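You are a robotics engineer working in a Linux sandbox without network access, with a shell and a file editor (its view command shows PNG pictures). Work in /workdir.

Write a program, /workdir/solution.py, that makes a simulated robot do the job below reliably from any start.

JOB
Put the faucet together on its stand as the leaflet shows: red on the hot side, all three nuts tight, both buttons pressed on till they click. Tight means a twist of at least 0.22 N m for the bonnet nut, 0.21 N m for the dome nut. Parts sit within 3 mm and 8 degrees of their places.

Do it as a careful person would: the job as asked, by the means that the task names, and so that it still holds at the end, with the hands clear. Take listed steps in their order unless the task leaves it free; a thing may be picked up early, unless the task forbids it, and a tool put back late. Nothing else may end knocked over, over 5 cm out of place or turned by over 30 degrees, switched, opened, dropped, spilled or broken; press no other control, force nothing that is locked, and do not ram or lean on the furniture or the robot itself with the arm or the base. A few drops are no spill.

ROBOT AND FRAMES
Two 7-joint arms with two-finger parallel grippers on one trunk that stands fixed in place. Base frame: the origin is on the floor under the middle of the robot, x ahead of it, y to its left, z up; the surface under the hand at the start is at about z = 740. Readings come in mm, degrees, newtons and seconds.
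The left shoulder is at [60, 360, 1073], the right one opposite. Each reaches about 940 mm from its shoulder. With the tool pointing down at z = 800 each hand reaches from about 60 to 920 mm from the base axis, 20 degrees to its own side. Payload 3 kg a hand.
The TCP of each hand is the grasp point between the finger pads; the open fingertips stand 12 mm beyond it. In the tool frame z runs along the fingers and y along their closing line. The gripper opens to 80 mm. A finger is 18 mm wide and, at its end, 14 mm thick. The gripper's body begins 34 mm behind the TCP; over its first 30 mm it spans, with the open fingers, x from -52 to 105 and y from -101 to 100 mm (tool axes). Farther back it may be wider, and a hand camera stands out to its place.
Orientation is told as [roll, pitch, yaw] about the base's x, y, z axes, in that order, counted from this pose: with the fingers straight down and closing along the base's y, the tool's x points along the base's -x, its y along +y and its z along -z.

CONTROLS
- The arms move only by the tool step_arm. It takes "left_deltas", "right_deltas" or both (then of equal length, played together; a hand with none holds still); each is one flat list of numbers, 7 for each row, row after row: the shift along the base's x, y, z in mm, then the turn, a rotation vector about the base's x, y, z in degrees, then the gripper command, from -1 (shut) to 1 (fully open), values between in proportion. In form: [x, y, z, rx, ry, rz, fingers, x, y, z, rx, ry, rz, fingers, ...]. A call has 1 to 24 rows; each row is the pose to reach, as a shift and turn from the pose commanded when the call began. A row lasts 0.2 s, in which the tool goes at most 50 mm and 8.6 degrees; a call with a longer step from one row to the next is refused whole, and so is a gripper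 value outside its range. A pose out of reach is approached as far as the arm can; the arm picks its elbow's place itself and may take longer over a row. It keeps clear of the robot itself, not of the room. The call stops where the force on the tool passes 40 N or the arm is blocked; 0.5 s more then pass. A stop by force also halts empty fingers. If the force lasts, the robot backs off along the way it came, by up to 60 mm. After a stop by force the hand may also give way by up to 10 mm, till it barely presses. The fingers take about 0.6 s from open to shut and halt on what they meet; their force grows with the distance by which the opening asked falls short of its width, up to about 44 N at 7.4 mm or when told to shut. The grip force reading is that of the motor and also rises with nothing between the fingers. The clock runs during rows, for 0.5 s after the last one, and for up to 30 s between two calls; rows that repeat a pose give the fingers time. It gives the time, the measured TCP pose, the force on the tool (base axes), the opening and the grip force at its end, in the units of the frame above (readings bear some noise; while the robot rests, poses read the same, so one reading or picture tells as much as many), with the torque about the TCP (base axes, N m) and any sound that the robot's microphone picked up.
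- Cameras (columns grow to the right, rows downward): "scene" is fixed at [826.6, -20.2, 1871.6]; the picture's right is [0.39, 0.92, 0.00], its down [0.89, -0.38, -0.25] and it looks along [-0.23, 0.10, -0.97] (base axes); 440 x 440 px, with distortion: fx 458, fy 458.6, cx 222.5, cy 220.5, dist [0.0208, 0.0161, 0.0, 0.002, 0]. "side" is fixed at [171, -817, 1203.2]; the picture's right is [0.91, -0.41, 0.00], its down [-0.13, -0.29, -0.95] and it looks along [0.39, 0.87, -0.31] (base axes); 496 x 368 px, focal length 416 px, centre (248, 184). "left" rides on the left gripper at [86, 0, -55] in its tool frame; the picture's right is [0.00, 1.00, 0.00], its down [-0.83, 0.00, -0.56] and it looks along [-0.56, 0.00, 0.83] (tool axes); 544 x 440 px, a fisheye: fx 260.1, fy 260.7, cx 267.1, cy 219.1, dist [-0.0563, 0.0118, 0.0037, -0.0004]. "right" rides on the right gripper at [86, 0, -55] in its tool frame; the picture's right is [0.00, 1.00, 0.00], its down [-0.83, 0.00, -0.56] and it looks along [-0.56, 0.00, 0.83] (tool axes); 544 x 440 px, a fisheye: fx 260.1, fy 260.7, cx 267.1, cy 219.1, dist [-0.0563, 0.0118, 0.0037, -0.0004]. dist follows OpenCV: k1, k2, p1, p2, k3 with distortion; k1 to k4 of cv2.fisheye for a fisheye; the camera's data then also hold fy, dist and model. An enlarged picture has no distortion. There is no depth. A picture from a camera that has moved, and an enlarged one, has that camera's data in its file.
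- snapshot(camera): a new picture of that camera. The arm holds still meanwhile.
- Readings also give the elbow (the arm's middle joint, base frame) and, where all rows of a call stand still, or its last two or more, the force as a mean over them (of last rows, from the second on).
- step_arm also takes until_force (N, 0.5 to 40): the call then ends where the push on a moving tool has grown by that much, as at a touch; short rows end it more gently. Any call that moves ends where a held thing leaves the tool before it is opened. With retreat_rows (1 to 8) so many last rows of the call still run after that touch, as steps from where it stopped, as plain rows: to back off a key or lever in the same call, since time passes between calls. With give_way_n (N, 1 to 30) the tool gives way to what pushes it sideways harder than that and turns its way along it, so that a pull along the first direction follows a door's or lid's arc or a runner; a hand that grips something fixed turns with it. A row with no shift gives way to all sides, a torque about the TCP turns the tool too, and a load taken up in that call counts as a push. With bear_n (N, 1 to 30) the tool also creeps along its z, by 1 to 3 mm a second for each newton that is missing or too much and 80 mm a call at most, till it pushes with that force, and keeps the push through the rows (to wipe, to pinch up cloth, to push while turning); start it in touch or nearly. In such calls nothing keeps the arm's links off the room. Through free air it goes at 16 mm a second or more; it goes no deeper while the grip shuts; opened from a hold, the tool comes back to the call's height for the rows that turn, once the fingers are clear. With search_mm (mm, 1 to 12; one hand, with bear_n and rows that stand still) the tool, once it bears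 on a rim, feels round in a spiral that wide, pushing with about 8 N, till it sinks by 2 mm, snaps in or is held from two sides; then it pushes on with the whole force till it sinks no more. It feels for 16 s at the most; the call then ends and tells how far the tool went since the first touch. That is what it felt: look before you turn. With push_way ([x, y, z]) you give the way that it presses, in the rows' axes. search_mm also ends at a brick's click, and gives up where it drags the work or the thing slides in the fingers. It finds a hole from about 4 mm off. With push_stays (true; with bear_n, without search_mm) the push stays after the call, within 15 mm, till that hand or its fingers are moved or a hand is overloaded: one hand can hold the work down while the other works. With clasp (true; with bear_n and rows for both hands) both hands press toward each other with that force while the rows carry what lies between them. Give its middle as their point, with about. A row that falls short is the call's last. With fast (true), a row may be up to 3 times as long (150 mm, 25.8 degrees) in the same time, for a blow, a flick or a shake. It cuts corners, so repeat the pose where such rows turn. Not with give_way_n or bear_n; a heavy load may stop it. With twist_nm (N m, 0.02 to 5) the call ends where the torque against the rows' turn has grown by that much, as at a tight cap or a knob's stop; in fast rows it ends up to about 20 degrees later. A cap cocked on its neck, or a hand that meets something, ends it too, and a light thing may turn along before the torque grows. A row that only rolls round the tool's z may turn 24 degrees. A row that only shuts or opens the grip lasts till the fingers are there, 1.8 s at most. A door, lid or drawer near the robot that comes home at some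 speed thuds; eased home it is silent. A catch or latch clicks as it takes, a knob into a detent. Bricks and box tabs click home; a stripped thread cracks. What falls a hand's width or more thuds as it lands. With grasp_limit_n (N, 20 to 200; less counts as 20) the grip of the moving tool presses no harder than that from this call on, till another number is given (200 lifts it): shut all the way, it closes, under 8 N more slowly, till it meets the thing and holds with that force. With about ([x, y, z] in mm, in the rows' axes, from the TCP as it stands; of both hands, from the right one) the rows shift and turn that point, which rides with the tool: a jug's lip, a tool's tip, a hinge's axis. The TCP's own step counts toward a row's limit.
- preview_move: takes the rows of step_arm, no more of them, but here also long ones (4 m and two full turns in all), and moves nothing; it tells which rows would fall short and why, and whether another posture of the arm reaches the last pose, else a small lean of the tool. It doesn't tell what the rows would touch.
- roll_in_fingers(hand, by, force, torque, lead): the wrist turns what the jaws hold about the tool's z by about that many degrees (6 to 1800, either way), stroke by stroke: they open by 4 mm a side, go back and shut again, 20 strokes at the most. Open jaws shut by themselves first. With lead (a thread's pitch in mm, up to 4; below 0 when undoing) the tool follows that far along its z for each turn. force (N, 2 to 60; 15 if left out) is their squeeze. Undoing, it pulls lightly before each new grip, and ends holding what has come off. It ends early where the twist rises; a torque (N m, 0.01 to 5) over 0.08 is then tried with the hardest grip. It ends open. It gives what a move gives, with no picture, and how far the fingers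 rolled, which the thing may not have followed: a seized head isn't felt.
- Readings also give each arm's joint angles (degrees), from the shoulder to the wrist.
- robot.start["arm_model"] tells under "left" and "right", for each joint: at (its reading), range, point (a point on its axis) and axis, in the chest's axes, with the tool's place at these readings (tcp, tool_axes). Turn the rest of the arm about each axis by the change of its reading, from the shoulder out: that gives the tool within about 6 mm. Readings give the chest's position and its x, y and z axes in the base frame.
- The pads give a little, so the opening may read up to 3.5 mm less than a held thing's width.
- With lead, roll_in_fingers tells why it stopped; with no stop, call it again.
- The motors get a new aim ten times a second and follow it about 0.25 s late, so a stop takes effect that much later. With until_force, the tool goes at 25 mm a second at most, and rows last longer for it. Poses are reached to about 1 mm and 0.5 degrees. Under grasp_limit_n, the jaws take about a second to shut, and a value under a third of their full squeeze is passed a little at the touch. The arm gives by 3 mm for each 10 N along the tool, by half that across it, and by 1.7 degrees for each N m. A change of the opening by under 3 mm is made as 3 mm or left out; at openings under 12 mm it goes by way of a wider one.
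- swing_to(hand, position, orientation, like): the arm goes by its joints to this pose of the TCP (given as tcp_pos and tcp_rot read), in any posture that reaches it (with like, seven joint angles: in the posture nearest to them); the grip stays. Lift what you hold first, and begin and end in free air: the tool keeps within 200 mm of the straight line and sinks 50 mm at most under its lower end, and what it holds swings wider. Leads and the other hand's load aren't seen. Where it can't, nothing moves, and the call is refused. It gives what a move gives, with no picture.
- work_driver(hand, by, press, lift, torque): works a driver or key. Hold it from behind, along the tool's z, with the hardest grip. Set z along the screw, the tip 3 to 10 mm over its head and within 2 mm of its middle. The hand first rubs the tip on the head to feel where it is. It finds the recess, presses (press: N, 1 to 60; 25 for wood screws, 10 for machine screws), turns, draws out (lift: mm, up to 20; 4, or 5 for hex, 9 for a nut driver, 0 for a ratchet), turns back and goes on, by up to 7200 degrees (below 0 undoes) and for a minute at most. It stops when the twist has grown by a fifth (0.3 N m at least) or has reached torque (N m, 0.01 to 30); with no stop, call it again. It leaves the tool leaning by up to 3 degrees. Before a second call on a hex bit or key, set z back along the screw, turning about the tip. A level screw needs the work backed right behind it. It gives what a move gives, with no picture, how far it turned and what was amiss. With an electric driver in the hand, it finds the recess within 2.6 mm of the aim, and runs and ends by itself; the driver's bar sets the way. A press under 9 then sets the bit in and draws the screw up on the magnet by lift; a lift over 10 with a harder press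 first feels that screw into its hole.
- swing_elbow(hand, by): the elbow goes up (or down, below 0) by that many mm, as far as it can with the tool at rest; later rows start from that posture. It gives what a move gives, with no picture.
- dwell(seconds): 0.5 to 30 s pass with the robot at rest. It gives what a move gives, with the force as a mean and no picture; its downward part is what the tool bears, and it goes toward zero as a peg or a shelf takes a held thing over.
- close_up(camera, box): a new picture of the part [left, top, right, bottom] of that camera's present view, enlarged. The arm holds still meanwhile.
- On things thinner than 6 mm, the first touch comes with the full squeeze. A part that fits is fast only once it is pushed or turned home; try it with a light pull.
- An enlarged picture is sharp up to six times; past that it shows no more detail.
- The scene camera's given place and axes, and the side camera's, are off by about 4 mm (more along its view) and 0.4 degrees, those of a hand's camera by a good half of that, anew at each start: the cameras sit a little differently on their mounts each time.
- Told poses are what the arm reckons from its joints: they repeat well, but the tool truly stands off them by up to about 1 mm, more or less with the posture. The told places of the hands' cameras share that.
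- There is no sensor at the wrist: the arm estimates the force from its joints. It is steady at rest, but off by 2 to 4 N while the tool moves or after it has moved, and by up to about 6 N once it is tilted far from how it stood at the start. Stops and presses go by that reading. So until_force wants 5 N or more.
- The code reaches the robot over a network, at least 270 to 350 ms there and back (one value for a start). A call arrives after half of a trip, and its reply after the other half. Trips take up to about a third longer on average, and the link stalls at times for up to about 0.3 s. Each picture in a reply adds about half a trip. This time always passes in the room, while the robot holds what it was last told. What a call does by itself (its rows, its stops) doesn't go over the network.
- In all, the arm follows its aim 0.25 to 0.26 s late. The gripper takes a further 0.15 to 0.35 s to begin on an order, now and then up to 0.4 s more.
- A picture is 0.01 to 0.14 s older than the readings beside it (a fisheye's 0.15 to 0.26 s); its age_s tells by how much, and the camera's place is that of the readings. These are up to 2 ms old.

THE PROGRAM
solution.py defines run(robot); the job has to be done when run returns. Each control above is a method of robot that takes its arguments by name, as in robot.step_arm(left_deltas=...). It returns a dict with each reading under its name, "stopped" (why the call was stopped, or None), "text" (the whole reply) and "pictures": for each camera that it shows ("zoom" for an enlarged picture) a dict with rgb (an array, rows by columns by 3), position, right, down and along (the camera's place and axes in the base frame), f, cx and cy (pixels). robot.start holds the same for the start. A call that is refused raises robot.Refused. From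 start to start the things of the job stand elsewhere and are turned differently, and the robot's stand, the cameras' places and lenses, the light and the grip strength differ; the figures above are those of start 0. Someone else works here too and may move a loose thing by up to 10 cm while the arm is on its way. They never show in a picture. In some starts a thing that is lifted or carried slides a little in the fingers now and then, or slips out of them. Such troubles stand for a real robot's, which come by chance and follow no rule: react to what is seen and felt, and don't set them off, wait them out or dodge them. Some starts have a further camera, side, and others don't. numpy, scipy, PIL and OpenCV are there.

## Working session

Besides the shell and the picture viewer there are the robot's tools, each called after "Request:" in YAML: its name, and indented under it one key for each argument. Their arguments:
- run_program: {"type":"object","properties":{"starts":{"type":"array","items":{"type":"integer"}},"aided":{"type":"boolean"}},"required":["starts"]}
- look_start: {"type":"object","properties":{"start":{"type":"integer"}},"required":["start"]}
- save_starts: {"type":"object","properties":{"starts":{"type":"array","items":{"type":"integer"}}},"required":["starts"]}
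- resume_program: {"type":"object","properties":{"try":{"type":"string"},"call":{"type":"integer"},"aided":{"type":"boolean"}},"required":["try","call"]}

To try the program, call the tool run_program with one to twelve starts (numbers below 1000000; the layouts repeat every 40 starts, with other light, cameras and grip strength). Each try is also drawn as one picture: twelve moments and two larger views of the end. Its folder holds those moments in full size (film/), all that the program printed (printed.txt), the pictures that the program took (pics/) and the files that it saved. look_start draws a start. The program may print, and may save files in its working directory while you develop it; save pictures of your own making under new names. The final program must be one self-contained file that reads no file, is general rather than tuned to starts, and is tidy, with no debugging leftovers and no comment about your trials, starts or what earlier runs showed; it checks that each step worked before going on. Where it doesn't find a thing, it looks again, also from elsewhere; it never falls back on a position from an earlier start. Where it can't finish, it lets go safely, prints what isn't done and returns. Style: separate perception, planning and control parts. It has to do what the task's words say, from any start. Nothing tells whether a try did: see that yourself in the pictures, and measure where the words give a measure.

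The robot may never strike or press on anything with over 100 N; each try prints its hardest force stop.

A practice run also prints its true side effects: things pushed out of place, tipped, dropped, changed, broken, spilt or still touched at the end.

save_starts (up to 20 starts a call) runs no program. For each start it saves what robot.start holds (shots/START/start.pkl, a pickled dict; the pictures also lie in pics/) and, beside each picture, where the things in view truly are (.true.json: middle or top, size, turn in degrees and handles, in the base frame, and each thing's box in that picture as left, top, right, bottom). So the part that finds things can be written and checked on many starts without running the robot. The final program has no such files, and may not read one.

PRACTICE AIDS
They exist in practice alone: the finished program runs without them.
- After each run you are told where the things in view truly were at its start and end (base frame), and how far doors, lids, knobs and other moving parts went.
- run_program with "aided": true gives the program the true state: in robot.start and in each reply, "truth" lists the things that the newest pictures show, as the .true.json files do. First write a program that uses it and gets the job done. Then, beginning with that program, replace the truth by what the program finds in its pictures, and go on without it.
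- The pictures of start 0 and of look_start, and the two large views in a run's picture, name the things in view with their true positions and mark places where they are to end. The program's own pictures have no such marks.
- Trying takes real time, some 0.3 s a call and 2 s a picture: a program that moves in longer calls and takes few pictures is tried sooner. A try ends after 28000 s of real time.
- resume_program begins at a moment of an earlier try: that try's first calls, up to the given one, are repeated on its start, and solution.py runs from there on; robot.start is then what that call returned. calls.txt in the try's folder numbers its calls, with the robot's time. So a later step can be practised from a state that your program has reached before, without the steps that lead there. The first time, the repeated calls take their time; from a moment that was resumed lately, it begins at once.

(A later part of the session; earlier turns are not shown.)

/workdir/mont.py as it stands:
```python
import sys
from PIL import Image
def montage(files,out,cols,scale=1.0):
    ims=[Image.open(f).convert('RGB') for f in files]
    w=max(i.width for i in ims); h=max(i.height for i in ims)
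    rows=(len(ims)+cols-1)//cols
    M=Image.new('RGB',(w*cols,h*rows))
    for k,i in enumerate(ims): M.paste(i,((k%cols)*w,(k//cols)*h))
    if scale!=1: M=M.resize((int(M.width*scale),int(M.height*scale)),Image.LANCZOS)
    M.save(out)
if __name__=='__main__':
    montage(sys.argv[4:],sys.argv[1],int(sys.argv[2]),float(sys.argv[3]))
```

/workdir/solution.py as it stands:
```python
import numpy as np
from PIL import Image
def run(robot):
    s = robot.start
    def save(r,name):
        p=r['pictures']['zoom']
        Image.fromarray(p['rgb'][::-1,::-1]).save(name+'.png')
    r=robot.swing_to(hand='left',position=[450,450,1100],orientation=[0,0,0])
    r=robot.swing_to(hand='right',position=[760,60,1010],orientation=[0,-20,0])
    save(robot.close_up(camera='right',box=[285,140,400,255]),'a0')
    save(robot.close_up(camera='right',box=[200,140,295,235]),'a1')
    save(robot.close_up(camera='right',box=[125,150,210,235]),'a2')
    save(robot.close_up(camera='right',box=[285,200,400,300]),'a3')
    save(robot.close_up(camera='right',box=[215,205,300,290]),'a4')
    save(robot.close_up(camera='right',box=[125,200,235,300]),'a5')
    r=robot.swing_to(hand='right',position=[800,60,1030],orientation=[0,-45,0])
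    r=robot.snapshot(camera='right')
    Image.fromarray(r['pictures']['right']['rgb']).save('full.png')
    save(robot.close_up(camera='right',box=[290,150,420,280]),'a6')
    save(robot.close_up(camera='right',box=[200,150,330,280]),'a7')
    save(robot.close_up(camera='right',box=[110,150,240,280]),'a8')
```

View /tmp/m1.png

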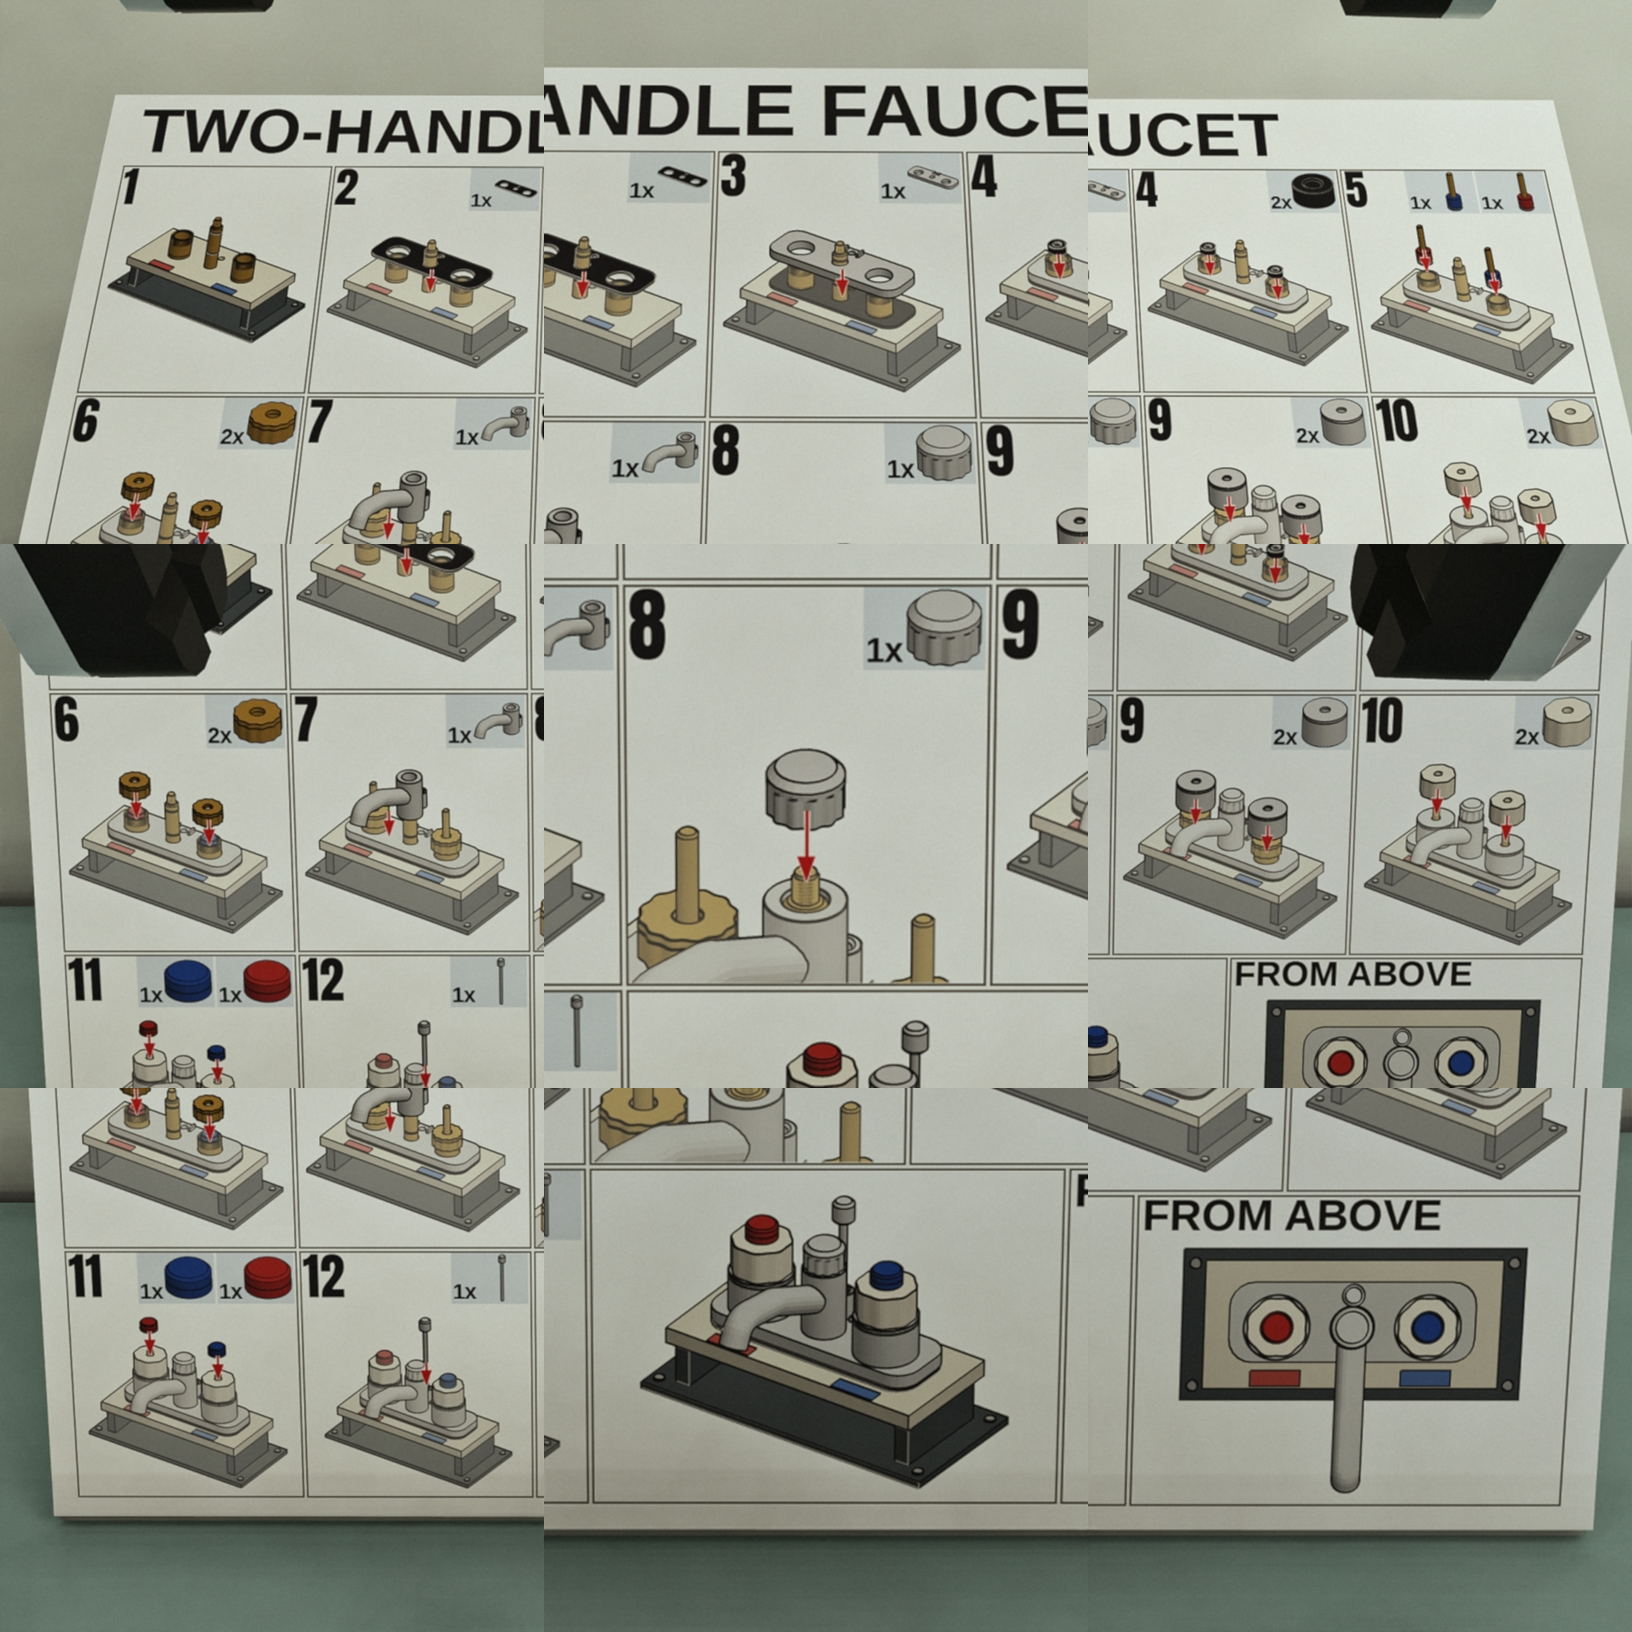

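```bash
cd /workdir; ls shots/0 shots/0/pics; python3 mont.py /tmp/m1.png 4 1 $(for i in 0 1 2 3 4 5 6 7 8 9 10 11; do echo shots/$i/pics/000_scene.png; done)
python3 - <<'EOF'
import json,pickle,numpy as np
for i in range(20):
    th={}
    s=pickle.load(open(f'shots/{i}/start.pkl','rb'))
    allt=[]
    for c in ['scene','left','right','side']:
        try: t=json.load(open(f'shots/{i}/pics/000_{c}.true.json'))['things']
        except: continue
        for x in t:
            key=(x['name'],tuple(x['centre']))
            th[key]=x
    print(i,list(s['pictures']),len(th),s['left_tcp_pos'],s['right_tcp_pos'],s['chest position'], np.round(s['pictures']['scene']['position']), s['pictures']['scene']['rgb'].shape, s['pictures']['scene']['f'], s['pictures']['left']['f'])
    if i<4:
        for k,x in sorted(th.items()): print('    ',x['name'],x['centre'],x['size'],x['yaw'],x['tilt'],x['foot_top_z'], [k for k in x if k not in ('name','centre','size','yaw','tilt','foot_top_z','box')])
EOF
```

```text
shots/0:
pics
start.pkl

shots/0/pics:
000_left.json
000_left.png
000_left.true.json
000_right.json
000_right.png
000_right.true.json
000_scene.json
000_scene.png
000_scene.true.json
000_side.json
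000_side.png
000_side.true.json
0 ['scene', 'right', 'left', 'side'] 16 [442.4, 273.4, 1084.7] [607.4, -114.5, 1078.7] [0.1, -0.0, 1072.9] [ 827.  -20. 1872.] (440, 440, 3) 458.0 260.1
     blue cartridge [645.0, -94.0, 770.0] [20.0, 20.0, 59.0] 158.0 0 [740.0, 799.0] []
     blue index button [443.0, 40.0, 745.0] [22.0, 22.0, 11.0] 124.0 0 [740.0, 751.0] []
     bonnet nut [387.0, 250.0, 748.0] [36.0, 36.0, 16.0] -113.0 0 [740.0, 756.0] []
     bonnet nut [830.0, 103.0, 748.0] [36.0, 36.0, 16.0] -7.0 0 [740.0, 756.0] []
     deck gasket [729.0, 328.0, 759.0] [166.0, 55.0, 3.0] -94.0 0 [758.0, 761.0] []
     deck plate [539.0, 391.0, 747.0] [166.0, 55.0, 14.0] 46.0 0 [740.0, 754.0] []
     faucet handle [392.0, -95.0, 752.0] [42.0, 42.0, 24.0] -36.0 0 [740.0, 764.0] []
     faucet handle [585.0, -205.0, 752.0] [42.0, 42.0, 24.0] 114.0 0 [740.0, 764.0] []
     faucet spout [720.0, 98.0, 753.0] [30.0, 146.0, 71.0] 54.0 90 [734.0, 771.0] []
     lift rod [815.0, -111.0, 810.0] [15.0, 15.0, 116.0] -61.0 2 [752.0, 868.0] []
     red cartridge [468.0, 116.0, 770.0] [20.0, 20.0, 59.0] -121.0 0 [740.0, 799.0] []
     red index button [513.0, 84.0, 745.0] [22.0, 22.0, 11.0] 154.0 0 [740.0, 751.0] []
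     trim sleeve [666.0, -260.0, 755.0] [45.0, 45.0, 30.0] 88.0 0 [740.0, 770.0] []
     trim sleeve [747.0, -335.0, 755.0] [45.0, 45.0, 30.0] 8.0 0 [740.0, 770.0] []
     valve seat [560.0, 262.0, 745.0] [20.0, 20.0, 10.0] 29.0 0 [740.0, 750.0] []
     valve seat [673.0, 426.0, 745.0] [20.0, 20.0, 10.0] 22.0 0 [740.0, 750.0] []
1 ['scene', 'right', 'left', 'side'] 16 [535.7, 117.9, 1114.2] [556.4, -281.2, 1145.7] [0.1, 0.0, 1072.9] [ 954. -150. 1854.] (440, 440, 3) 390.8 260.1
     blue cartridge [714.0, -54.0, 770.0] [20.0, 20.0, 59.0] 140.0 0 [740.0, 799.0] []
     blue index button [536.0, -447.0, 745.0] [22.0, 22.0, 11.0] -108.0 0 [740.0, 751.0] []
     bonnet nut [700.0, 109.0, 748.0] [36.0, 36.0, 16.0] -88.0 0 [740.0, 756.0] []
     bonnet nut [789.0, 110.0, 748.0] [36.0, 36.0, 16.0] -171.0 0 [740.0, 756.0] []
     deck gasket [669.0, 253.0, 759.0] [166.0, 55.0, 3.0] -123.0 0 [758.0, 761.0] []
     deck plate [762.0, 22.0, 750.0] [166.0, 55.0, 14.0] -167.0 2 [740.0, 759.0] []
     faucet handle [553.0, -513.0, 752.0] [42.0, 42.0, 24.0] -8.0 0 [740.0, 764.0] []
     faucet handle [613.0, -321.0, 752.0] [42.0, 42.0, 24.0] 115.0 0 [740.0, 764.0] []
     faucet spout [702.0, -430.0, 753.0] [30.0, 146.0, 71.0] 174.0 90 [734.0, 771.0] []
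     lift rod [798.0, -267.0, 810.0] [15.0, 15.0, 116.0] -62.0 2 [752.0, 868.0] []
     red cartridge [480.0, 288.0, 770.0] [20.0, 20.0, 59.0] -70.0 0 [740.0, 799.0] []
     red index button [904.0, -385.0, 745.0] [22.0, 22.0, 11.0] 125.0 0 [740.0, 751.0] []
     trim sleeve [364.0, -139.0, 755.0] [45.0, 45.0, 30.0] 169.0 0 [740.0, 770.0] []
     trim sleeve [604.0, -243.0, 755.0] [45.0, 45.0, 30.0] 99.0 0 [740.0, 770.0] []
     valve seat [432.0, 15.0, 745.0] [20.0, 20.0, 10.0] 126.0 0 [740.0, 750.0] []
     valve seat [777.0, -58.0, 745.0] [20.0, 20.0, 10.0] -119.0 0 [740.0, 750.0] []
2 ['scene', 'right', 'left', 'side'] 16 [543.4, 139.6, 1091.8] [446.3, -307.5, 1150.6] [0.0, 0.1, 1072.8] [ 639. -152. 1914.] (440, 440, 3) 400.5 260.1
     blue cartridge [711.0, 20.0, 770.0] [20.0, 20.0, 59.0] -24.0 0 [740.0, 799.0] []
     blue index button [615.0, -482.0, 745.0] [22.0, 22.0, 11.0] -90.0 0 [740.0, 751.0] []
     bonnet nut [388.0, 179.0, 748.0] [36.0, 36.0, 16.0] 55.0 0 [740.0, 756.0] []
     bonnet nut [515.0, -59.0, 748.0] [36.0, 36.0, 16.0] -51.0 0 [740.0, 756.0] []
     deck gasket [662.0, 230.0, 759.0] [166.0, 55.0, 3.0] -103.0 0 [758.0, 761.0] []
     deck plate [457.0, 115.0, 747.0] [166.0, 55.0, 14.0] -105.0 0 [740.0, 754.0] []
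     faucet handle [479.0, -308.0, 752.0] [42.0, 42.0, 24.0] 157.0 0 [740.0, 764.0] []
     faucet handle [579.0, -272.0, 752.0] [42.0, 42.0, 24.0] -112.0 0 [740.0, 764.0] []
     faucet spout [460.0, -180.0, 753.0] [30.0, 146.0, 71.0] 134.0 90 [734.0, 771.0] []
     lift rod [803.0, -289.0, 810.0] [15.0, 15.0, 116.0] -90.0 2 [752.0, 868.0] []
     red cartridge [696.0, 95.0, 770.0] [20.0, 20.0, 59.0] 44.0 0 [740.0, 799.0] []
     red index button [831.0, -105.0, 745.0] [22.0, 22.0, 11.0] -48.0 0 [740.0, 751.0] []
     trim sleeve [669.0, -563.0, 755.0] [45.0, 45.0, 30.0] -35.0 0 [740.0, 770.0] []
     trim sleeve [823.0, -388.0, 755.0] [45.0, 45.0, 30.0] 76.0 0 [740.0, 770.0] []
     valve seat [436.0, -37.0, 745.0] [20.0, 20.0, 10.0] -73.0 0 [740.0, 750.0] []
     valve seat [631.0, 62.0, 745.0] [20.0, 20.0, 10.0] 39.0 0 [740.0, 750.0] []
3 ['scene', 'right', 'left', 'side'] 16 [498.3, 264.7, 1145.9] [635.8, -215.0, 1122.5] [0.0, -0.2, 1072.9] [ 351.  -81. 1989.] (440, 440, 3) 454.4 260.1
     blue cartridge [532.0, 221.0, 770.0] [20.0, 20.0, 59.0] -99.0 0 [740.0, 799.0] []
     blue index button [438.0, -125.0, 745.0] [22.0, 22.0, 11.0] -144.0 0 [740.0, 751.0] []
     bonnet nut [541.0, 60.0, 748.0] [36.0, 36.0, 16.0] 97.0 0 [740.0, 756.0] []
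     bonnet nut [557.0, 277.0, 748.0] [36.0, 36.0, 16.0] 108.0 0 [740.0, 756.0] []
     deck gasket [736.0, 280.0, 759.0] [166.0, 55.0, 3.0] -98.0 0 [758.0, 761.0] []
     deck plate [578.0, 390.0, 747.0] [166.0, 55.0, 14.0] -97.0 0 [740.0, 754.0] []
     faucet handle [505.0, -409.0, 752.0] [42.0, 42.0, 24.0] 135.0 0 [740.0, 764.0] []
     faucet handle [708.0, -354.0, 752.0] [42.0, 42.0, 24.0] 104.0 0 [740.0, 764.0] []
     faucet spout [455.0, -51.0, 753.0] [30.0, 146.0, 71.0] 178.0 90 [734.0, 771.0] []
     lift rod [827.0, -191.0, 810.0] [15.0, 15.0, 116.0] -87.0 2 [752.0, 868.0] []
     red cartridge [785.0, -47.0, 770.0] [20.0, 20.0, 59.0] 16.0 0 [740.0, 799.0] []
     red index button [719.0, -127.0, 745.0] [22.0, 22.0, 11.0] -63.0 0 [740.0, 751.0] []
     trim sleeve [739.0, 24.0, 755.0] [45.0, 45.0, 30.0] 65.0 0 [740.0, 770.0] []
     trim sleeve [873.0, -466.0, 755.0] [45.0, 45.0, 30.0] 156.0 0 [740.0, 770.0] []
     valve seat [608.0, 210.0, 745.0] [20.0, 20.0, 10.0] -91.0 0 [740.0, 750.0] []
     valve seat [716.0, 158.0, 745.0] [20.0, 20.0, 10.0] 117.0 0 [740.0, 750.0] []
4 ['scene', 'right', 'left', 'side'] 16 [613.4, 198.5, 1079.4] [618.3, -226.2, 1084.8] [-0.1, 0.1, 1073.1] [ 846.  210. 1895.] (440, 440, 3) 498.9 260.1
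5 ['scene', 'right', 'left', 'side'] 16 [561.4, 267.6, 1147.5] [601.3, -125.4, 1108.4] [-0.0, -0.0, 1073.1] [ 987.  116. 1874.] (440, 440, 3) 393.4 260.1
6 ['scene', 'right', 'left', 'side'] 16 [497.2, 279.0, 1127.3] [554.2, -206.8, 1137.1] [-0.0, -0.1, 1072.9] [ 509.   81. 1916.] (440, 440, 3) 442.9 260.1
7 ['scene', 'right', 'left', 'side'] 16 [484.1, 186.2, 1048.3] [530.7, -152.9, 1073.0] [0.1, -0.2, 1072.9] [ 352.  225. 1851.] (440, 440, 3) 470.6 260.1
8 ['scene', 'right', 'left', 'side'] 16 [604.0, 307.2, 1141.2] [559.8, -140.2, 1051.1] [0.0, 0.1, 1073.0] [ 280. -147. 1865.] (440, 440, 3) 402.4 260.1
9 ['scene', 'right', 'left', 'side'] 16 [644.4, 210.2, 1075.2] [538.9, -257.5, 1068.4] [0.2, 0.1, 1073.0] [ 869. -170. 1893.] (440, 440, 3) 473.0 260.1
10 ['scene', 'right', 'left', 'side'] 16 [505.3, 235.4, 1129.4] [628.0, -146.8, 1118.0] [0.1, -0.2, 1073.0] [ 935.  -36. 1871.] (440, 440, 3) 408.2 260.1
11 ['scene', 'right', 'left', 'side'] 16 [573.9, 326.4, 1146.8] [506.0, -220.3, 1050.7] [0.0, -0.1, 1072.9] [ 776.   56. 1994.] (440, 440, 3) 340.2 260.1
12 ['scene', 'right', 'left', 'side'] 16 [645.1, 198.1, 1115.0] [470.6, -265.6, 1108.9] [0.3, 0.1, 1072.9] [ 385. -216. 1887.] (440, 440, 3) 406.9 260.1
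13 ['scene', 'right', 'left', 'side'] 16 [587.7, 249.0, 1077.5] [566.5, -277.3, 1133.8] [-0.0, 0.0, 1073.2] [ 786. -219. 1900.] (440, 440, 3) 434.3 260.1
14 ['scene', 'right', 'left', 'side'] 16 [434.4, 327.7, 1070.6] [529.5, -116.1, 1072.7] [0.0, -0.1, 1073.0] [ 377.  261. 1926.] (440, 440, 3) 425.5 260.1
15 ['scene', 'right', 'left', 'side'] 16 [332.8, 46.0, 1132.0] [483.5, -339.7, 1106.4] [0.0, 0.2, 1072.9] [ 405.  146. 1852.] (440, 440, 3) 459.1 260.1
16 ['scene', 'right', 'left', 'side'] 16 [612.8, 316.7, 1046.7] [569.7, -226.5, 1074.9] [0.2, -0.0, 1072.9] [ 581.  -84. 1945.] (440, 440, 3) 395.1 260.1
17 ['scene', 'right', 'left', 'side'] 16 [422.4, 354.9, 1117.7] [615.1, -169.3, 1076.0] [0.1, 0.1, 1073.0] [ 875.  141. 1895.] (440, 440, 3) 387.4 260.1
18 ['scene', 'right', 'left', 'side'] 16 [622.5, 312.2, 1136.8] [616.7, -194.1, 1134.0] [-0.2, -0.1, 1073.1] [ 653.   30. 1909.] (440, 440, 3) 412.6 260.1
19 ['scene', 'right', 'left', 'side'] 16 [464.0, 248.1, 1111.8] [622.2, -257.9, 1111.5] [0.1, 0.1, 1072.9] [ 571.   25. 1902.] (440, 440, 3) 457.4 260.1
```

View /tmp/m1.png

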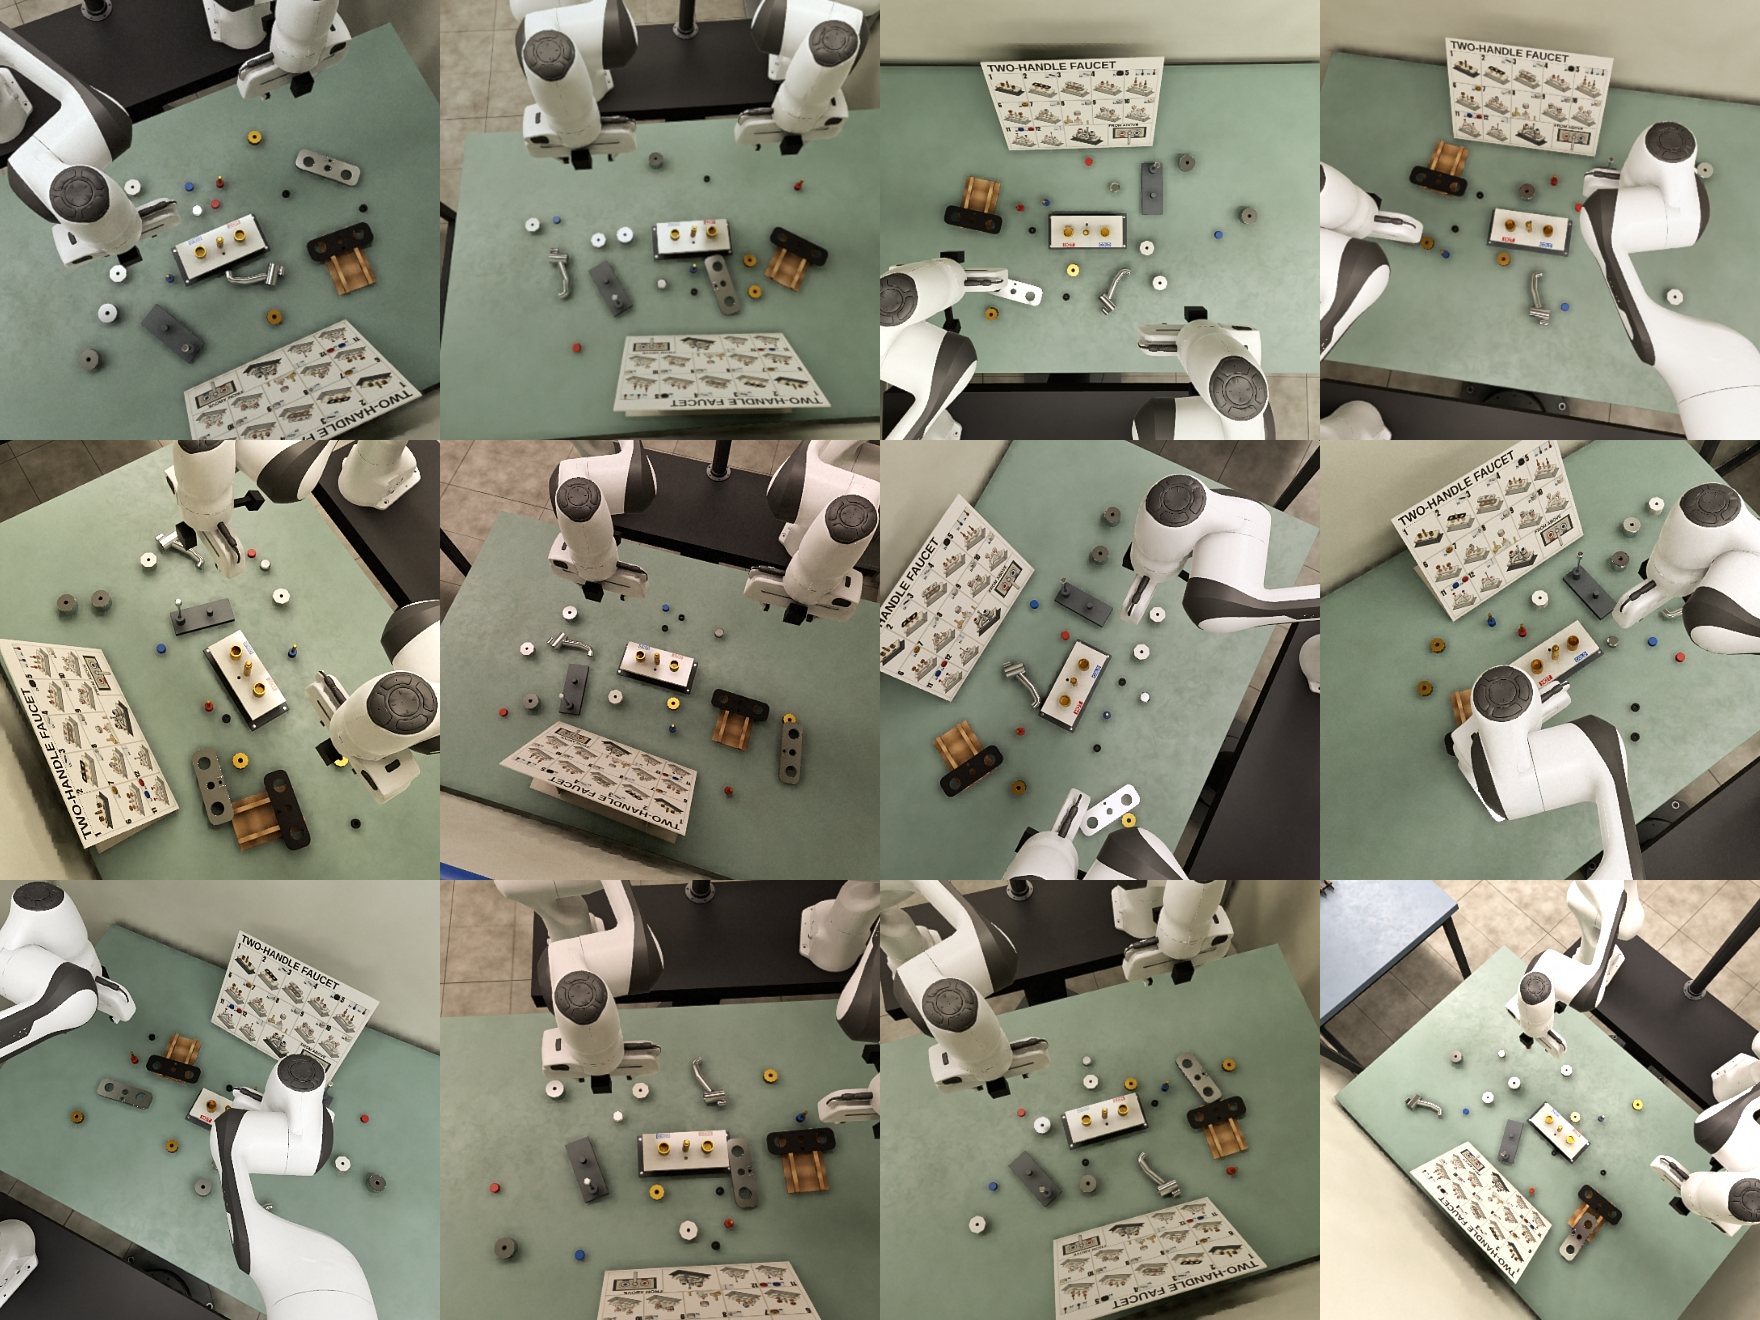

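```bash
cd /workdir; python3 mont.py /tmp/m1.png 4 1 $(for i in 12 13 14 15 16 17 18 19; do echo shots/$i/pics/000_scene.png; done)
cat > truth.py <<'EOF'
import json,numpy as np
def load(i):
    th={}
    for c in ['scene','left','right','side']:
        try: t=json.load(open(f'/workdir/shots/{i}/pics/000_{c}.true.json'))['things']
        except Exception: continue
        for x in t: th[(x['name'],tuple(x['centre']))]=x
    return [th[k] for k in sorted(th)]
EOF
python3 - <<'EOF'
import truth,numpy as np,collections
D=collections.defaultdict(list)
for i in range(20):
    T=truth.load(i)
    for x in T: D[x['name']].append(x['centre']+[x['yaw'],x['tilt']]+x['size'])
    g=lambda n:[(x['centre'],x['yaw'],x['tilt'],x['foot_top_z']) for x in T if x['name']==n][0]
    print(i,g('deck gasket')[:3],g('deck plate'),g('faucet spout')[:3],g('lift rod')[:3])
for k,v in D.items():
    v=np.array(v);print(k,v.min(0),v.max(0))
EOF
```

```text
0 ([729.0, 328.0, 759.0], -94.0, 0) ([539.0, 391.0, 747.0], 46.0, 0, [740.0, 754.0]) ([720.0, 98.0, 753.0], 54.0, 90) ([815.0, -111.0, 810.0], -61.0, 2)
1 ([669.0, 253.0, 759.0], -123.0, 0) ([762.0, 22.0, 750.0], -167.0, 2, [740.0, 759.0]) ([702.0, -430.0, 753.0], 174.0, 90) ([798.0, -267.0, 810.0], -62.0, 2)
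2 ([662.0, 230.0, 759.0], -103.0, 0) ([457.0, 115.0, 747.0], -105.0, 0, [740.0, 754.0]) ([460.0, -180.0, 753.0], 134.0, 90) ([803.0, -289.0, 810.0], -90.0, 2)
3 ([736.0, 280.0, 759.0], -98.0, 0) ([578.0, 390.0, 747.0], -97.0, 0, [740.0, 754.0]) ([455.0, -51.0, 753.0], 178.0, 90) ([827.0, -191.0, 810.0], -87.0, 2)
4 ([705.0, 248.0, 759.0], -102.0, 0) ([818.0, 123.0, 757.0], 77.0, 8, [739.0, 775.0]) ([590.0, -425.0, 753.0], -83.0, 90) ([688.0, -254.0, 810.0], -105.0, 2)
5 ([672.0, 263.0, 759.0], -92.0, 0) ([763.0, 427.0, 755.0], -173.0, 6, [740.0, 771.0]) ([633.0, -270.0, 753.0], -108.0, 90) ([811.0, -210.0, 810.0], -81.0, 2)
6 ([761.0, 311.0, 759.0], -119.0, 0) ([407.0, 243.0, 747.0], -121.0, 0, [740.0, 754.0]) ([746.0, 59.0, 753.0], -44.0, 90) ([761.0, -209.0, 810.0], -93.0, 2)
7 ([574.0, 246.0, 759.0], -109.0, 0) ([474.0, 294.0, 756.0], 2.0, 6, [739.0, 773.0]) ([559.0, -365.0, 753.0], -112.0, 90) ([782.0, -181.0, 810.0], -86.0, 2)
8 ([697.0, 218.0, 759.0], -81.0, 0) ([565.0, 312.0, 747.0], 98.0, 0, [740.0, 754.0]) ([400.0, -231.0, 753.0], -168.0, 90) ([810.0, -220.0, 810.0], -93.0, 2)
9 ([612.0, 186.0, 759.0], -88.0, 0) ([679.0, 36.0, 750.0], 4.0, 6, [740.0, 760.0]) ([443.0, -31.0, 753.0], 6.0, 90) ([702.0, -322.0, 810.0], -71.0, 2)
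10 ([742.0, 356.0, 759.0], -88.0, 0) ([629.0, 345.0, 750.0], 16.0, 2, [740.0, 760.0]) ([857.0, 141.0, 753.0], 9.0, 90) ([825.0, -150.0, 810.0], -63.0, 2)
11 ([712.0, 277.0, 759.0], -85.0, 0) ([840.0, 294.0, 759.0], -173.0, 16, [739.0, 780.0]) ([899.0, -422.0, 753.0], -84.0, 90) ([819.0, -76.0, 810.0], -60.0, 2)
12 ([705.0, 332.0, 759.0], -83.0, 0) ([585.0, 388.0, 747.0], 68.0, 0, [740.0, 754.0]) ([483.0, -226.0, 753.0], 173.0, 90) ([864.0, -155.0, 810.0], -105.0, 2)
13 ([670.0, 125.0, 759.0], -81.0, 0) ([730.0, -38.0, 747.0], -74.0, 0, [740.0, 754.0]) ([509.0, -531.0, 753.0], -61.0, 90) ([724.0, -371.0, 810.0], -107.0, 2)
14 ([702.0, 382.0, 759.0], -74.0, 0) ([817.0, 476.0, 756.0], 14.0, 21, [740.0, 772.0]) ([854.0, -179.0, 753.0], 169.0, 90) ([700.0, -58.0, 810.0], -90.0, 2)
15 ([696.0, 181.0, 759.0], -91.0, 0) ([559.0, 95.0, 747.0], 120.0, 0, [740.0, 754.0]) ([566.0, -326.0, 753.0], -110.0, 90) ([786.0, -297.0, 810.0], -74.0, 2)
16 ([675.0, 331.0, 759.0], -87.0, 0) ([918.0, 368.0, 747.0], -95.0, 0, [740.0, 754.0]) ([784.0, 154.0, 753.0], -160.0, 90) ([881.0, -163.0, 810.0], -106.0, 2)
17 ([710.0, 374.0, 759.0], -65.0, 0) ([850.0, 459.0, 757.0], 5.0, 7, [740.0, 774.0]) ([398.0, -67.0, 753.0], -163.0, 90) ([721.0, -131.0, 810.0], -77.0, 2)
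18 ([685.0, 308.0, 759.0], -102.0, 0) ([792.0, -36.0, 747.0], 70.0, 0, [740.0, 754.0]) ([653.0, -182.0, 760.0], 4.0, 90) ([800.0, -188.0, 810.0], -92.0, 2)
19 ([646.0, 374.0, 759.0], -86.0, 0) ([541.0, 406.0, 747.0], 84.0, 0, [740.0, 754.0]) ([776.0, 43.0, 753.0], -178.0, 90) ([741.0, -117.0, 810.0], -90.0, 2)
blue cartridge [ 373.  -94.  770. -179.    0.   20.   20.   59.] [829. 480. 770. 158.   0.  20.  20.  59.]
blue index button [ 424. -482.  745. -162.    0.   22.   22.   11.] [877.  40. 745. 145.   0.  22.  22.  11.]
bonnet nut [ 350. -172.  748. -171.    0.   36.   36.   16.] [832. 501. 748. 139.   0.  36.  36.  16.]
deck gasket [ 574.  125.  759. -123.    0.  166.   55.    3.] [761. 382. 759. -65.   0. 166.  55.   3.]
deck plate [ 407.  -38.  747. -173.    0.  166.   55.   14.] [918. 476. 759. 120.  21. 166.  55.  14.]
faucet handle [ 380. -545.  752. -177.    0.   42.   42.   24.] [920.  43. 752. 171.   0.  42.  42.  24.]
faucet spout [ 398. -531.  753. -178.   90.   30.  146.   71.] [899. 154. 760. 178.  90.  30. 146.  71.]
lift rod [ 688. -371.  810. -107.    2.   15.   15.  116.] [881. -58. 810. -60.   2.  15.  15. 116.]
red cartridge [ 419.  -65.  770. -172.    0.   20.   20.   59.] [910. 442. 770. 173.   0.  20.  20.  59.]
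red index button [ 428. -560.  745. -177.    0.   22.   22.   11.] [904.  84. 745. 175.   0.  22.  22.  11.]
trim sleeve [ 364. -563.  755. -174.    0.   45.   45.   30.] [910. 117. 755. 175.   0.  45.  45.  30.]
valve seat [ 369.  -94.  745. -176.    0.   20.   20.   10.] [868. 426. 745. 179.   0.  20.  20.  10.]
```

View /tmp/m1.png

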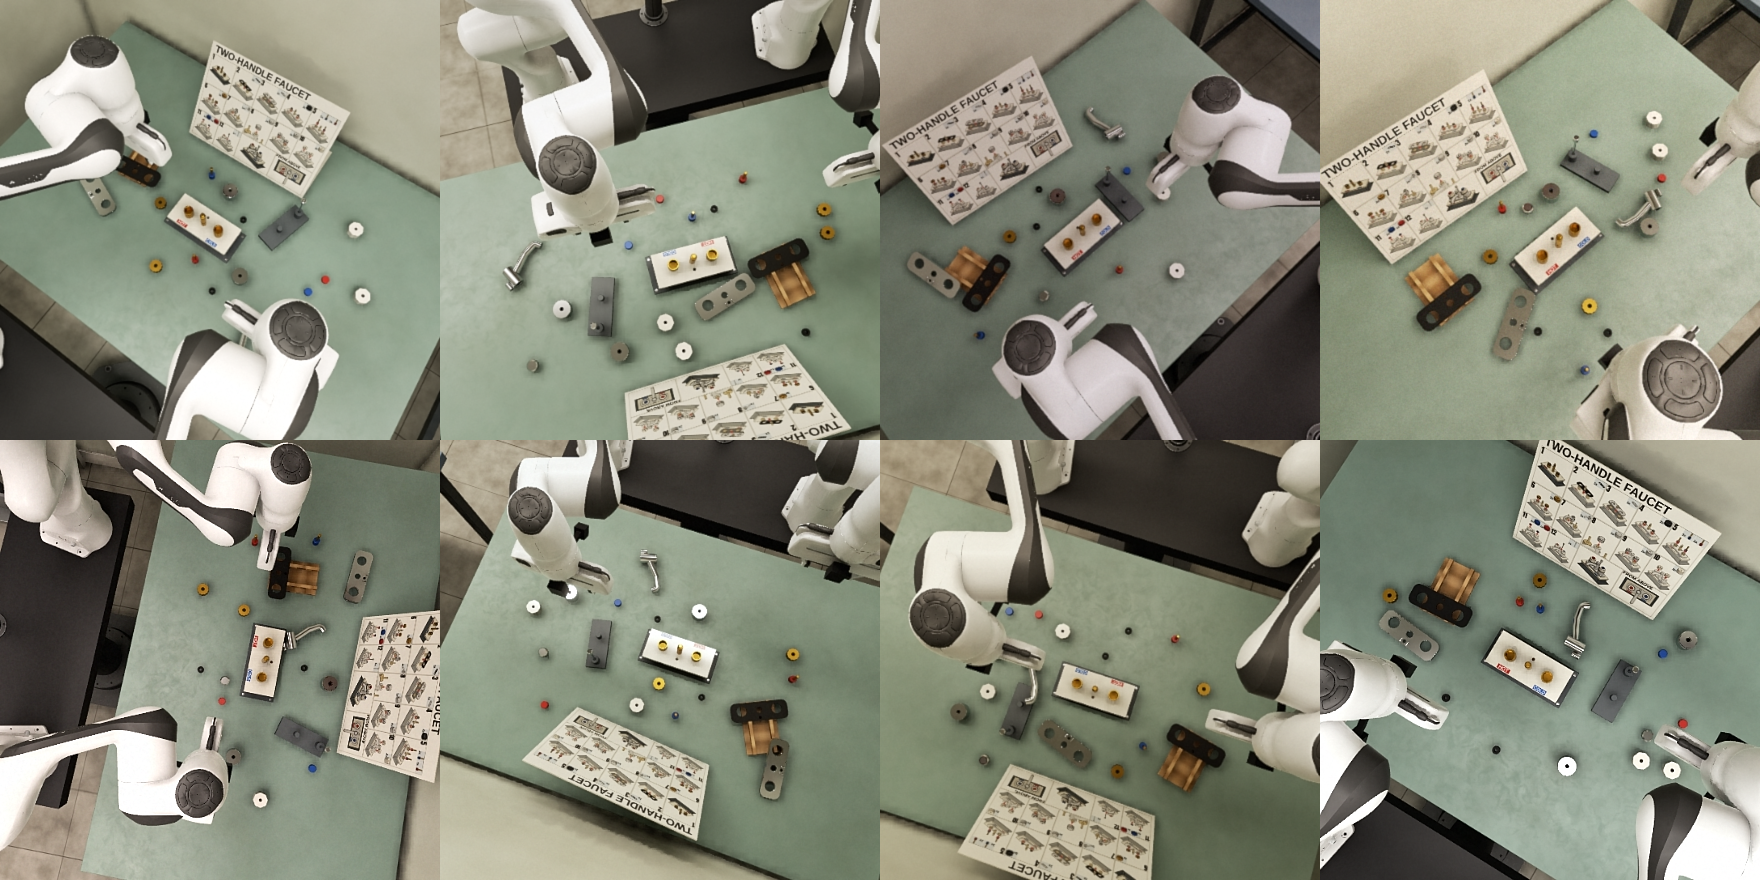

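```bash
mkdir -p /workdir/dev && cd /workdir/dev && cat > base0.py <<'EOF'
import numpy as np, time, pickle
from PIL import Image
from scipy.spatial.transform import Rotation as Rot
R0=np.diag([-1.,1,-1])
def rpy2R(r): return Rot.from_euler('xyz',r,degrees=True).as_matrix()@R0
def R2rpy(R): return Rot.from_matrix(R@R0).as_euler('xyz',degrees=True)
class Bot:
    def __init__(s,robot):
        s.r=robot; s.last=robot.start; s.grip={'left':1.,'right':1.}; s.n=0
    def call(s,name,**k):
        r=getattr(s.r,name)(**k)
        if 'left_tcp_pos' in r: s.last=r
        return r
    def pos(s,h): return np.array(s.last[h+'_tcp_pos'])
    def R(s,h): return rpy2R(s.last[h+'_tcp_rot'])
    def move(s,h,p,R=None,grip=None,step=45,**k):
        if grip is not None: s.grip[h]=grip
        while True:
            d=np.array(p,float)-s.pos(h)
            rv=np.zeros(3) if R is None else Rot.from_matrix(R@s.R(h).T).as_rotvec(degrees=True)
            n=int(max(1,np.ceil(np.linalg.norm(d)/step),np.ceil(np.linalg.norm(rv)/8)))
            rows=[]
            for i in range(1,min(n,24)+1): rows+=list(d*i/n)+list(rv*i/n)+[s.grip[h]]
            r=s.call('step_arm',**{h+'_deltas':[float(x) for x in rows]},**k)
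            if n<=24 or r['stopped']: return r
    def zoom_at(s,h,P,half,name):
        R=s.R(h); c=s.pos(h)+R@np.array([86,0,-55.])
        M=np.array([[0,1,0],[-.8278,0,-.5611],[-.5611,0,.8278]])@R.T
        q=M@(np.array(P)-c); th=np.arctan2(np.hypot(q[0],q[1]),q[2])
        td=th*(1-.0563*th**2+.0118*th**4+.0037*th**6-.0004*th**8)
        u=267.1+260.1*td*q[0]/np.hypot(q[0],q[1]); v=219.1+260.7*td*q[1]/np.hypot(q[0],q[1])
        w=half/np.linalg.norm(q)*260
        r=s.call('close_up',camera=h,box=[int(max(0,u-w)),int(max(0,v-w)),int(min(544,u+w)),int(min(440,v+w))])
        p=r['pictures']['zoom']; Image.fromarray(p['rgb']).save(name+'.png'); pickle.dump(p,open(name+'.pkl','wb'))
        return p
EOF
cat > e1.py <<'EOF'
def run(robot):
    b=Bot(robot)
    t=time.time()
    r=b.move('left',[400,450,1050],rpy2R([0,0,0])); print(time.time()-t,list(r),list(r['pictures'])); print(r['text'])
    def view(h,P,yaw,pitch,dist,half,name):
        R=Rot.from_euler('z',yaw,degrees=True).as_matrix()@rpy2R([0,pitch,0])
        al=R@np.array([-.5611,0,.8278])
        p=np.array(P)-al*dist-R@np.array([86,0,-55.])
        b.move(h,[*b.pos(h)[:2],max(b.pos(h)[2],930)])
        b.move(h,[p[0],p[1],max(p[2],930)],R)
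        r=b.move(h,p,R)
        print(name,p.round(1),b.pos(h),b.last[h+'_tcp_rot'],r['stopped'])
        b.zoom_at(h,P,half,name)
    view('right',[615,65,800],0,34,230,110,'stand_top')
    view('right',[615,65,800],0,-20,260,110,'stand_front')
    view('right',[615,65,800],90,-10,260,110,'stand_side')
    view('right',[720,98,753],0,34,220,90,'spout_top')
    view('right',[645,-94,770],0,-10,240,40,'cart')
    view('right',[585,-205,752],0,0,180,35,'handle')
    view('right',[666,-260,755],0,0,180,35,'sleeve')
    view('right',[780,-140,780],0,0,280,110,'holder')
    view('right',[500,45,748],0,0,180,30,'dome')
    b.move('right',[450,-300,1000],rpy2R([0,0,0]))
    view('left',[539,391,750],0,34,220,100,'plate_top')
    view('left',[539,391,750],-44,-10,220,100,'plate_obl')
    view('left',[729,328,760],0,34,220,100,'gasket_top')
    view('left',[729,328,760],-60,-10,260,100,'gasket_obl')
    view('left',[560,262,745],0,0,180,25,'seat')
    view('left',[387,250,748],0,0,180,30,'nut')
    view('left',[513,84,745],0,0,180,30,'button')
EOF
cat base0.py e1.py > ../solution.py
```

```text
(no output)
```

Request:
run_program:
  starts: [0]
  aided: true

```text
start 0: the program ran to its end; ended at 93 s after 66 calls; force stops 0; side effects: none; picture: runs/005_start0/film.png
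truly, at the start (base frame, mm): deck gasket middle [729.0, 328.0, 759.0], turned -94.0 degrees; deck plate middle [539.0, 391.0, 747.0], turned 46.0 degrees; valve seat middle [673.0, 426.0, 745.0], turned 22.0 degrees; red cartridge middle [468.0, 116.0, 770.0], turned -121.0 degrees; trim sleeve middle [666.0, -260.0, 755.0], turned 88.0 degrees; faucet handle middle [392.0, -95.0, 752.0], turned -36.0 degrees; valve seat middle [560.0, 262.0, 745.0], turned 29.0 degrees; blue cartridge middle [645.0, -94.0, 770.0], turned 158.0 degrees; trim sleeve middle [747.0, -335.0, 755.0], turned 8.0 degrees; faucet handle middle [585.0, -205.0, 752.0], turned 114.0 degrees; faucet spout middle [720.0, 98.0, 753.0], turned 54.0 degrees; lift rod middle [815.0, -111.0, 810.0], turned -61.0 degrees; bonnet nut middle [387.0, 250.0, 748.0], turned -113.0 degrees; red index button middle [513.0, 84.0, 745.0], turned 154.0 degrees; bonnet nut middle [830.0, 103.0, 748.0], turned -7.0 degrees; blue index button middle [443.0, 40.0, 745.0], turned 124.0 degrees
truly, at the end (base frame, mm): deck gasket middle [729.0, 328.0, 759.0], turned -94.0 degrees; deck plate middle [539.0, 391.0, 747.0], turned 46.0 degrees; valve seat middle [673.0, 426.0, 745.0], turned 22.0 degrees; red cartridge middle [468.0, 116.0, 770.0], turned -121.0 degrees; trim sleeve middle [666.0, -260.0, 755.0], turned 88.0 degrees; faucet handle middle [392.0, -95.0, 752.0], turned -36.0 degrees; valve seat middle [560.0, 262.0, 745.0], turned 29.0 degrees; blue cartridge middle [645.0, -94.0, 770.0], turned 158.0 degrees; trim sleeve middle [747.0, -335.0, 755.0], turned 8.0 degrees; faucet handle middle [585.0, -205.0, 752.0], turned 114.0 degrees; faucet spout middle [720.0, 98.0, 753.0], turned 54.0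 degrees; lift rod middle [815.0, -111.0, 810.0], turned -61.0 degrees; bonnet nut middle [387.0, 250.0, 748.0], turned -113.0 degrees; red index button middle [513.0, 84.0, 745.0], turned 154.0 degrees; bonnet nut middle [830.0, 103.0, 748.0], turned -7.0 degrees; blue index button middle [443.0, 40.0, 745.0], turned 124.0 degrees
1.0338881015777588 ['stopped', 'text', 'clock', 'left_tcp_pos', 'left_tcp_rot', 'left_force', 'left_wrist_torque', 'left_opening', 'left_gripper_force', 'left_joint angles', 'left_elbow', 'right_tcp_pos', 'right_tcp_rot', 'right_force', 'right_wrist_torque', 'right_opening', 'right_gripper_force', 'right_joint angles', 'right_elbow', "left joints allow a turn about the tool's z of", 'chest position', 'chest axes', 'truth', 'pictures'] []
clock: 1.8
left_tcp_pos: [399.7, 450.7, 1049.5]
left_tcp_rot: [-0.2, 0.1, 0.1]
left_force: [0.8, -1.8, 0.5]
left_wrist_torque: [0.04, -0.07, 0.11]
left_opening: 80.0
left_gripper_force: 0.1
left_joint angles: [-5.3, -34.5, -9.3, 154.6, -5.9, 59.8, -10.0]
left_elbow: [-52.9, 363.1, 1380.1]
right_tcp_pos: [607.3, -114.5, 1078.8]
right_tcp_rot: [0.0, 0.0, 0.0]
right_force: [0.2, 0.4, 0.0]
right_wrist_torque: [-0.06, 0.02, 0.06]
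right_opening: 80.0
right_gripper_force: 0.0
right_joint angles: [18.9, 8.6, 5.5, 106.4, -0.9, 65.0, 24.8]
right_elbow: [179.1, -310.9, 1372.9]
left joints allow a turn about the tool's z of: [250.0, -190.0]
chest position: [-0.0, -0.1, 1072.9]
chest axes: [[1.0, 0.0, 0.0], [0.0, 1.0, 0.0], [0.0, 0.0, 1.0]]
stand_top [655.   65.  936.3] [645.9  37.  957. ] [0.1, 28.8, 0.1] None
stand_front [503.9  65.  930.1] [503.7  64.8 929.4] [0.0, -19.9, -0.2] None
stand_side [615.  -21.8 947.4] [615.4 -21.5 946.8] [-0.1, -10.0, 89.8] None
spout_top [760.   98.  879.3] [689.6  40.8 938.2] [9.4, 13.1, 44.7] None
cart [572.1 -94.  903. ] [572.3 -94.4 902.9] [-0.1, -9.9, 0.2] None
handle [ 570. -205.  846.] [ 570.4 -204.9  845.9] [0.1, 0.4, -0.1] None
sleeve [ 651. -260.  849.] [ 650.9 -260.2  849.4] [-0.2, 0.0, 0.0] None
holder [ 708.9 -140.   956.8] [ 709.4 -139.8  956.9] [0.2, -0.1, -0.1] None
dome [485.  45. 842.] [486.1  45.2 842.5] [0.1, 0.0, -0.3] None
plate_top [579.  391.  876.3] [579.1 391.5 876.6] [0.0, 33.9, -0.2] None
plate_obl [496.6 431.9 868.7] [496.6 431.5 868.1] [0.1, -9.8, -43.8] None
gasket_top [769.  328.  886.3] [745.8 336.5 928.2] [-1.5, 30.4, -4.2] None
gasket_obl [685.6 403.2 907.4] [685.8 403.  908.7] [0.0, -10.1, -59.7] None
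seat [545. 262. 839.] [545.9 261.9 839.9] [0.1, 0.1, -0.2] None
nut [372. 250. 842.] [372.  249.6 843.1] [-0.3, 0.5, 0.3] None
button [498.  84. 839.] [497.8  84.2 838.8] [0.0, -0.1, -0.1] None
```

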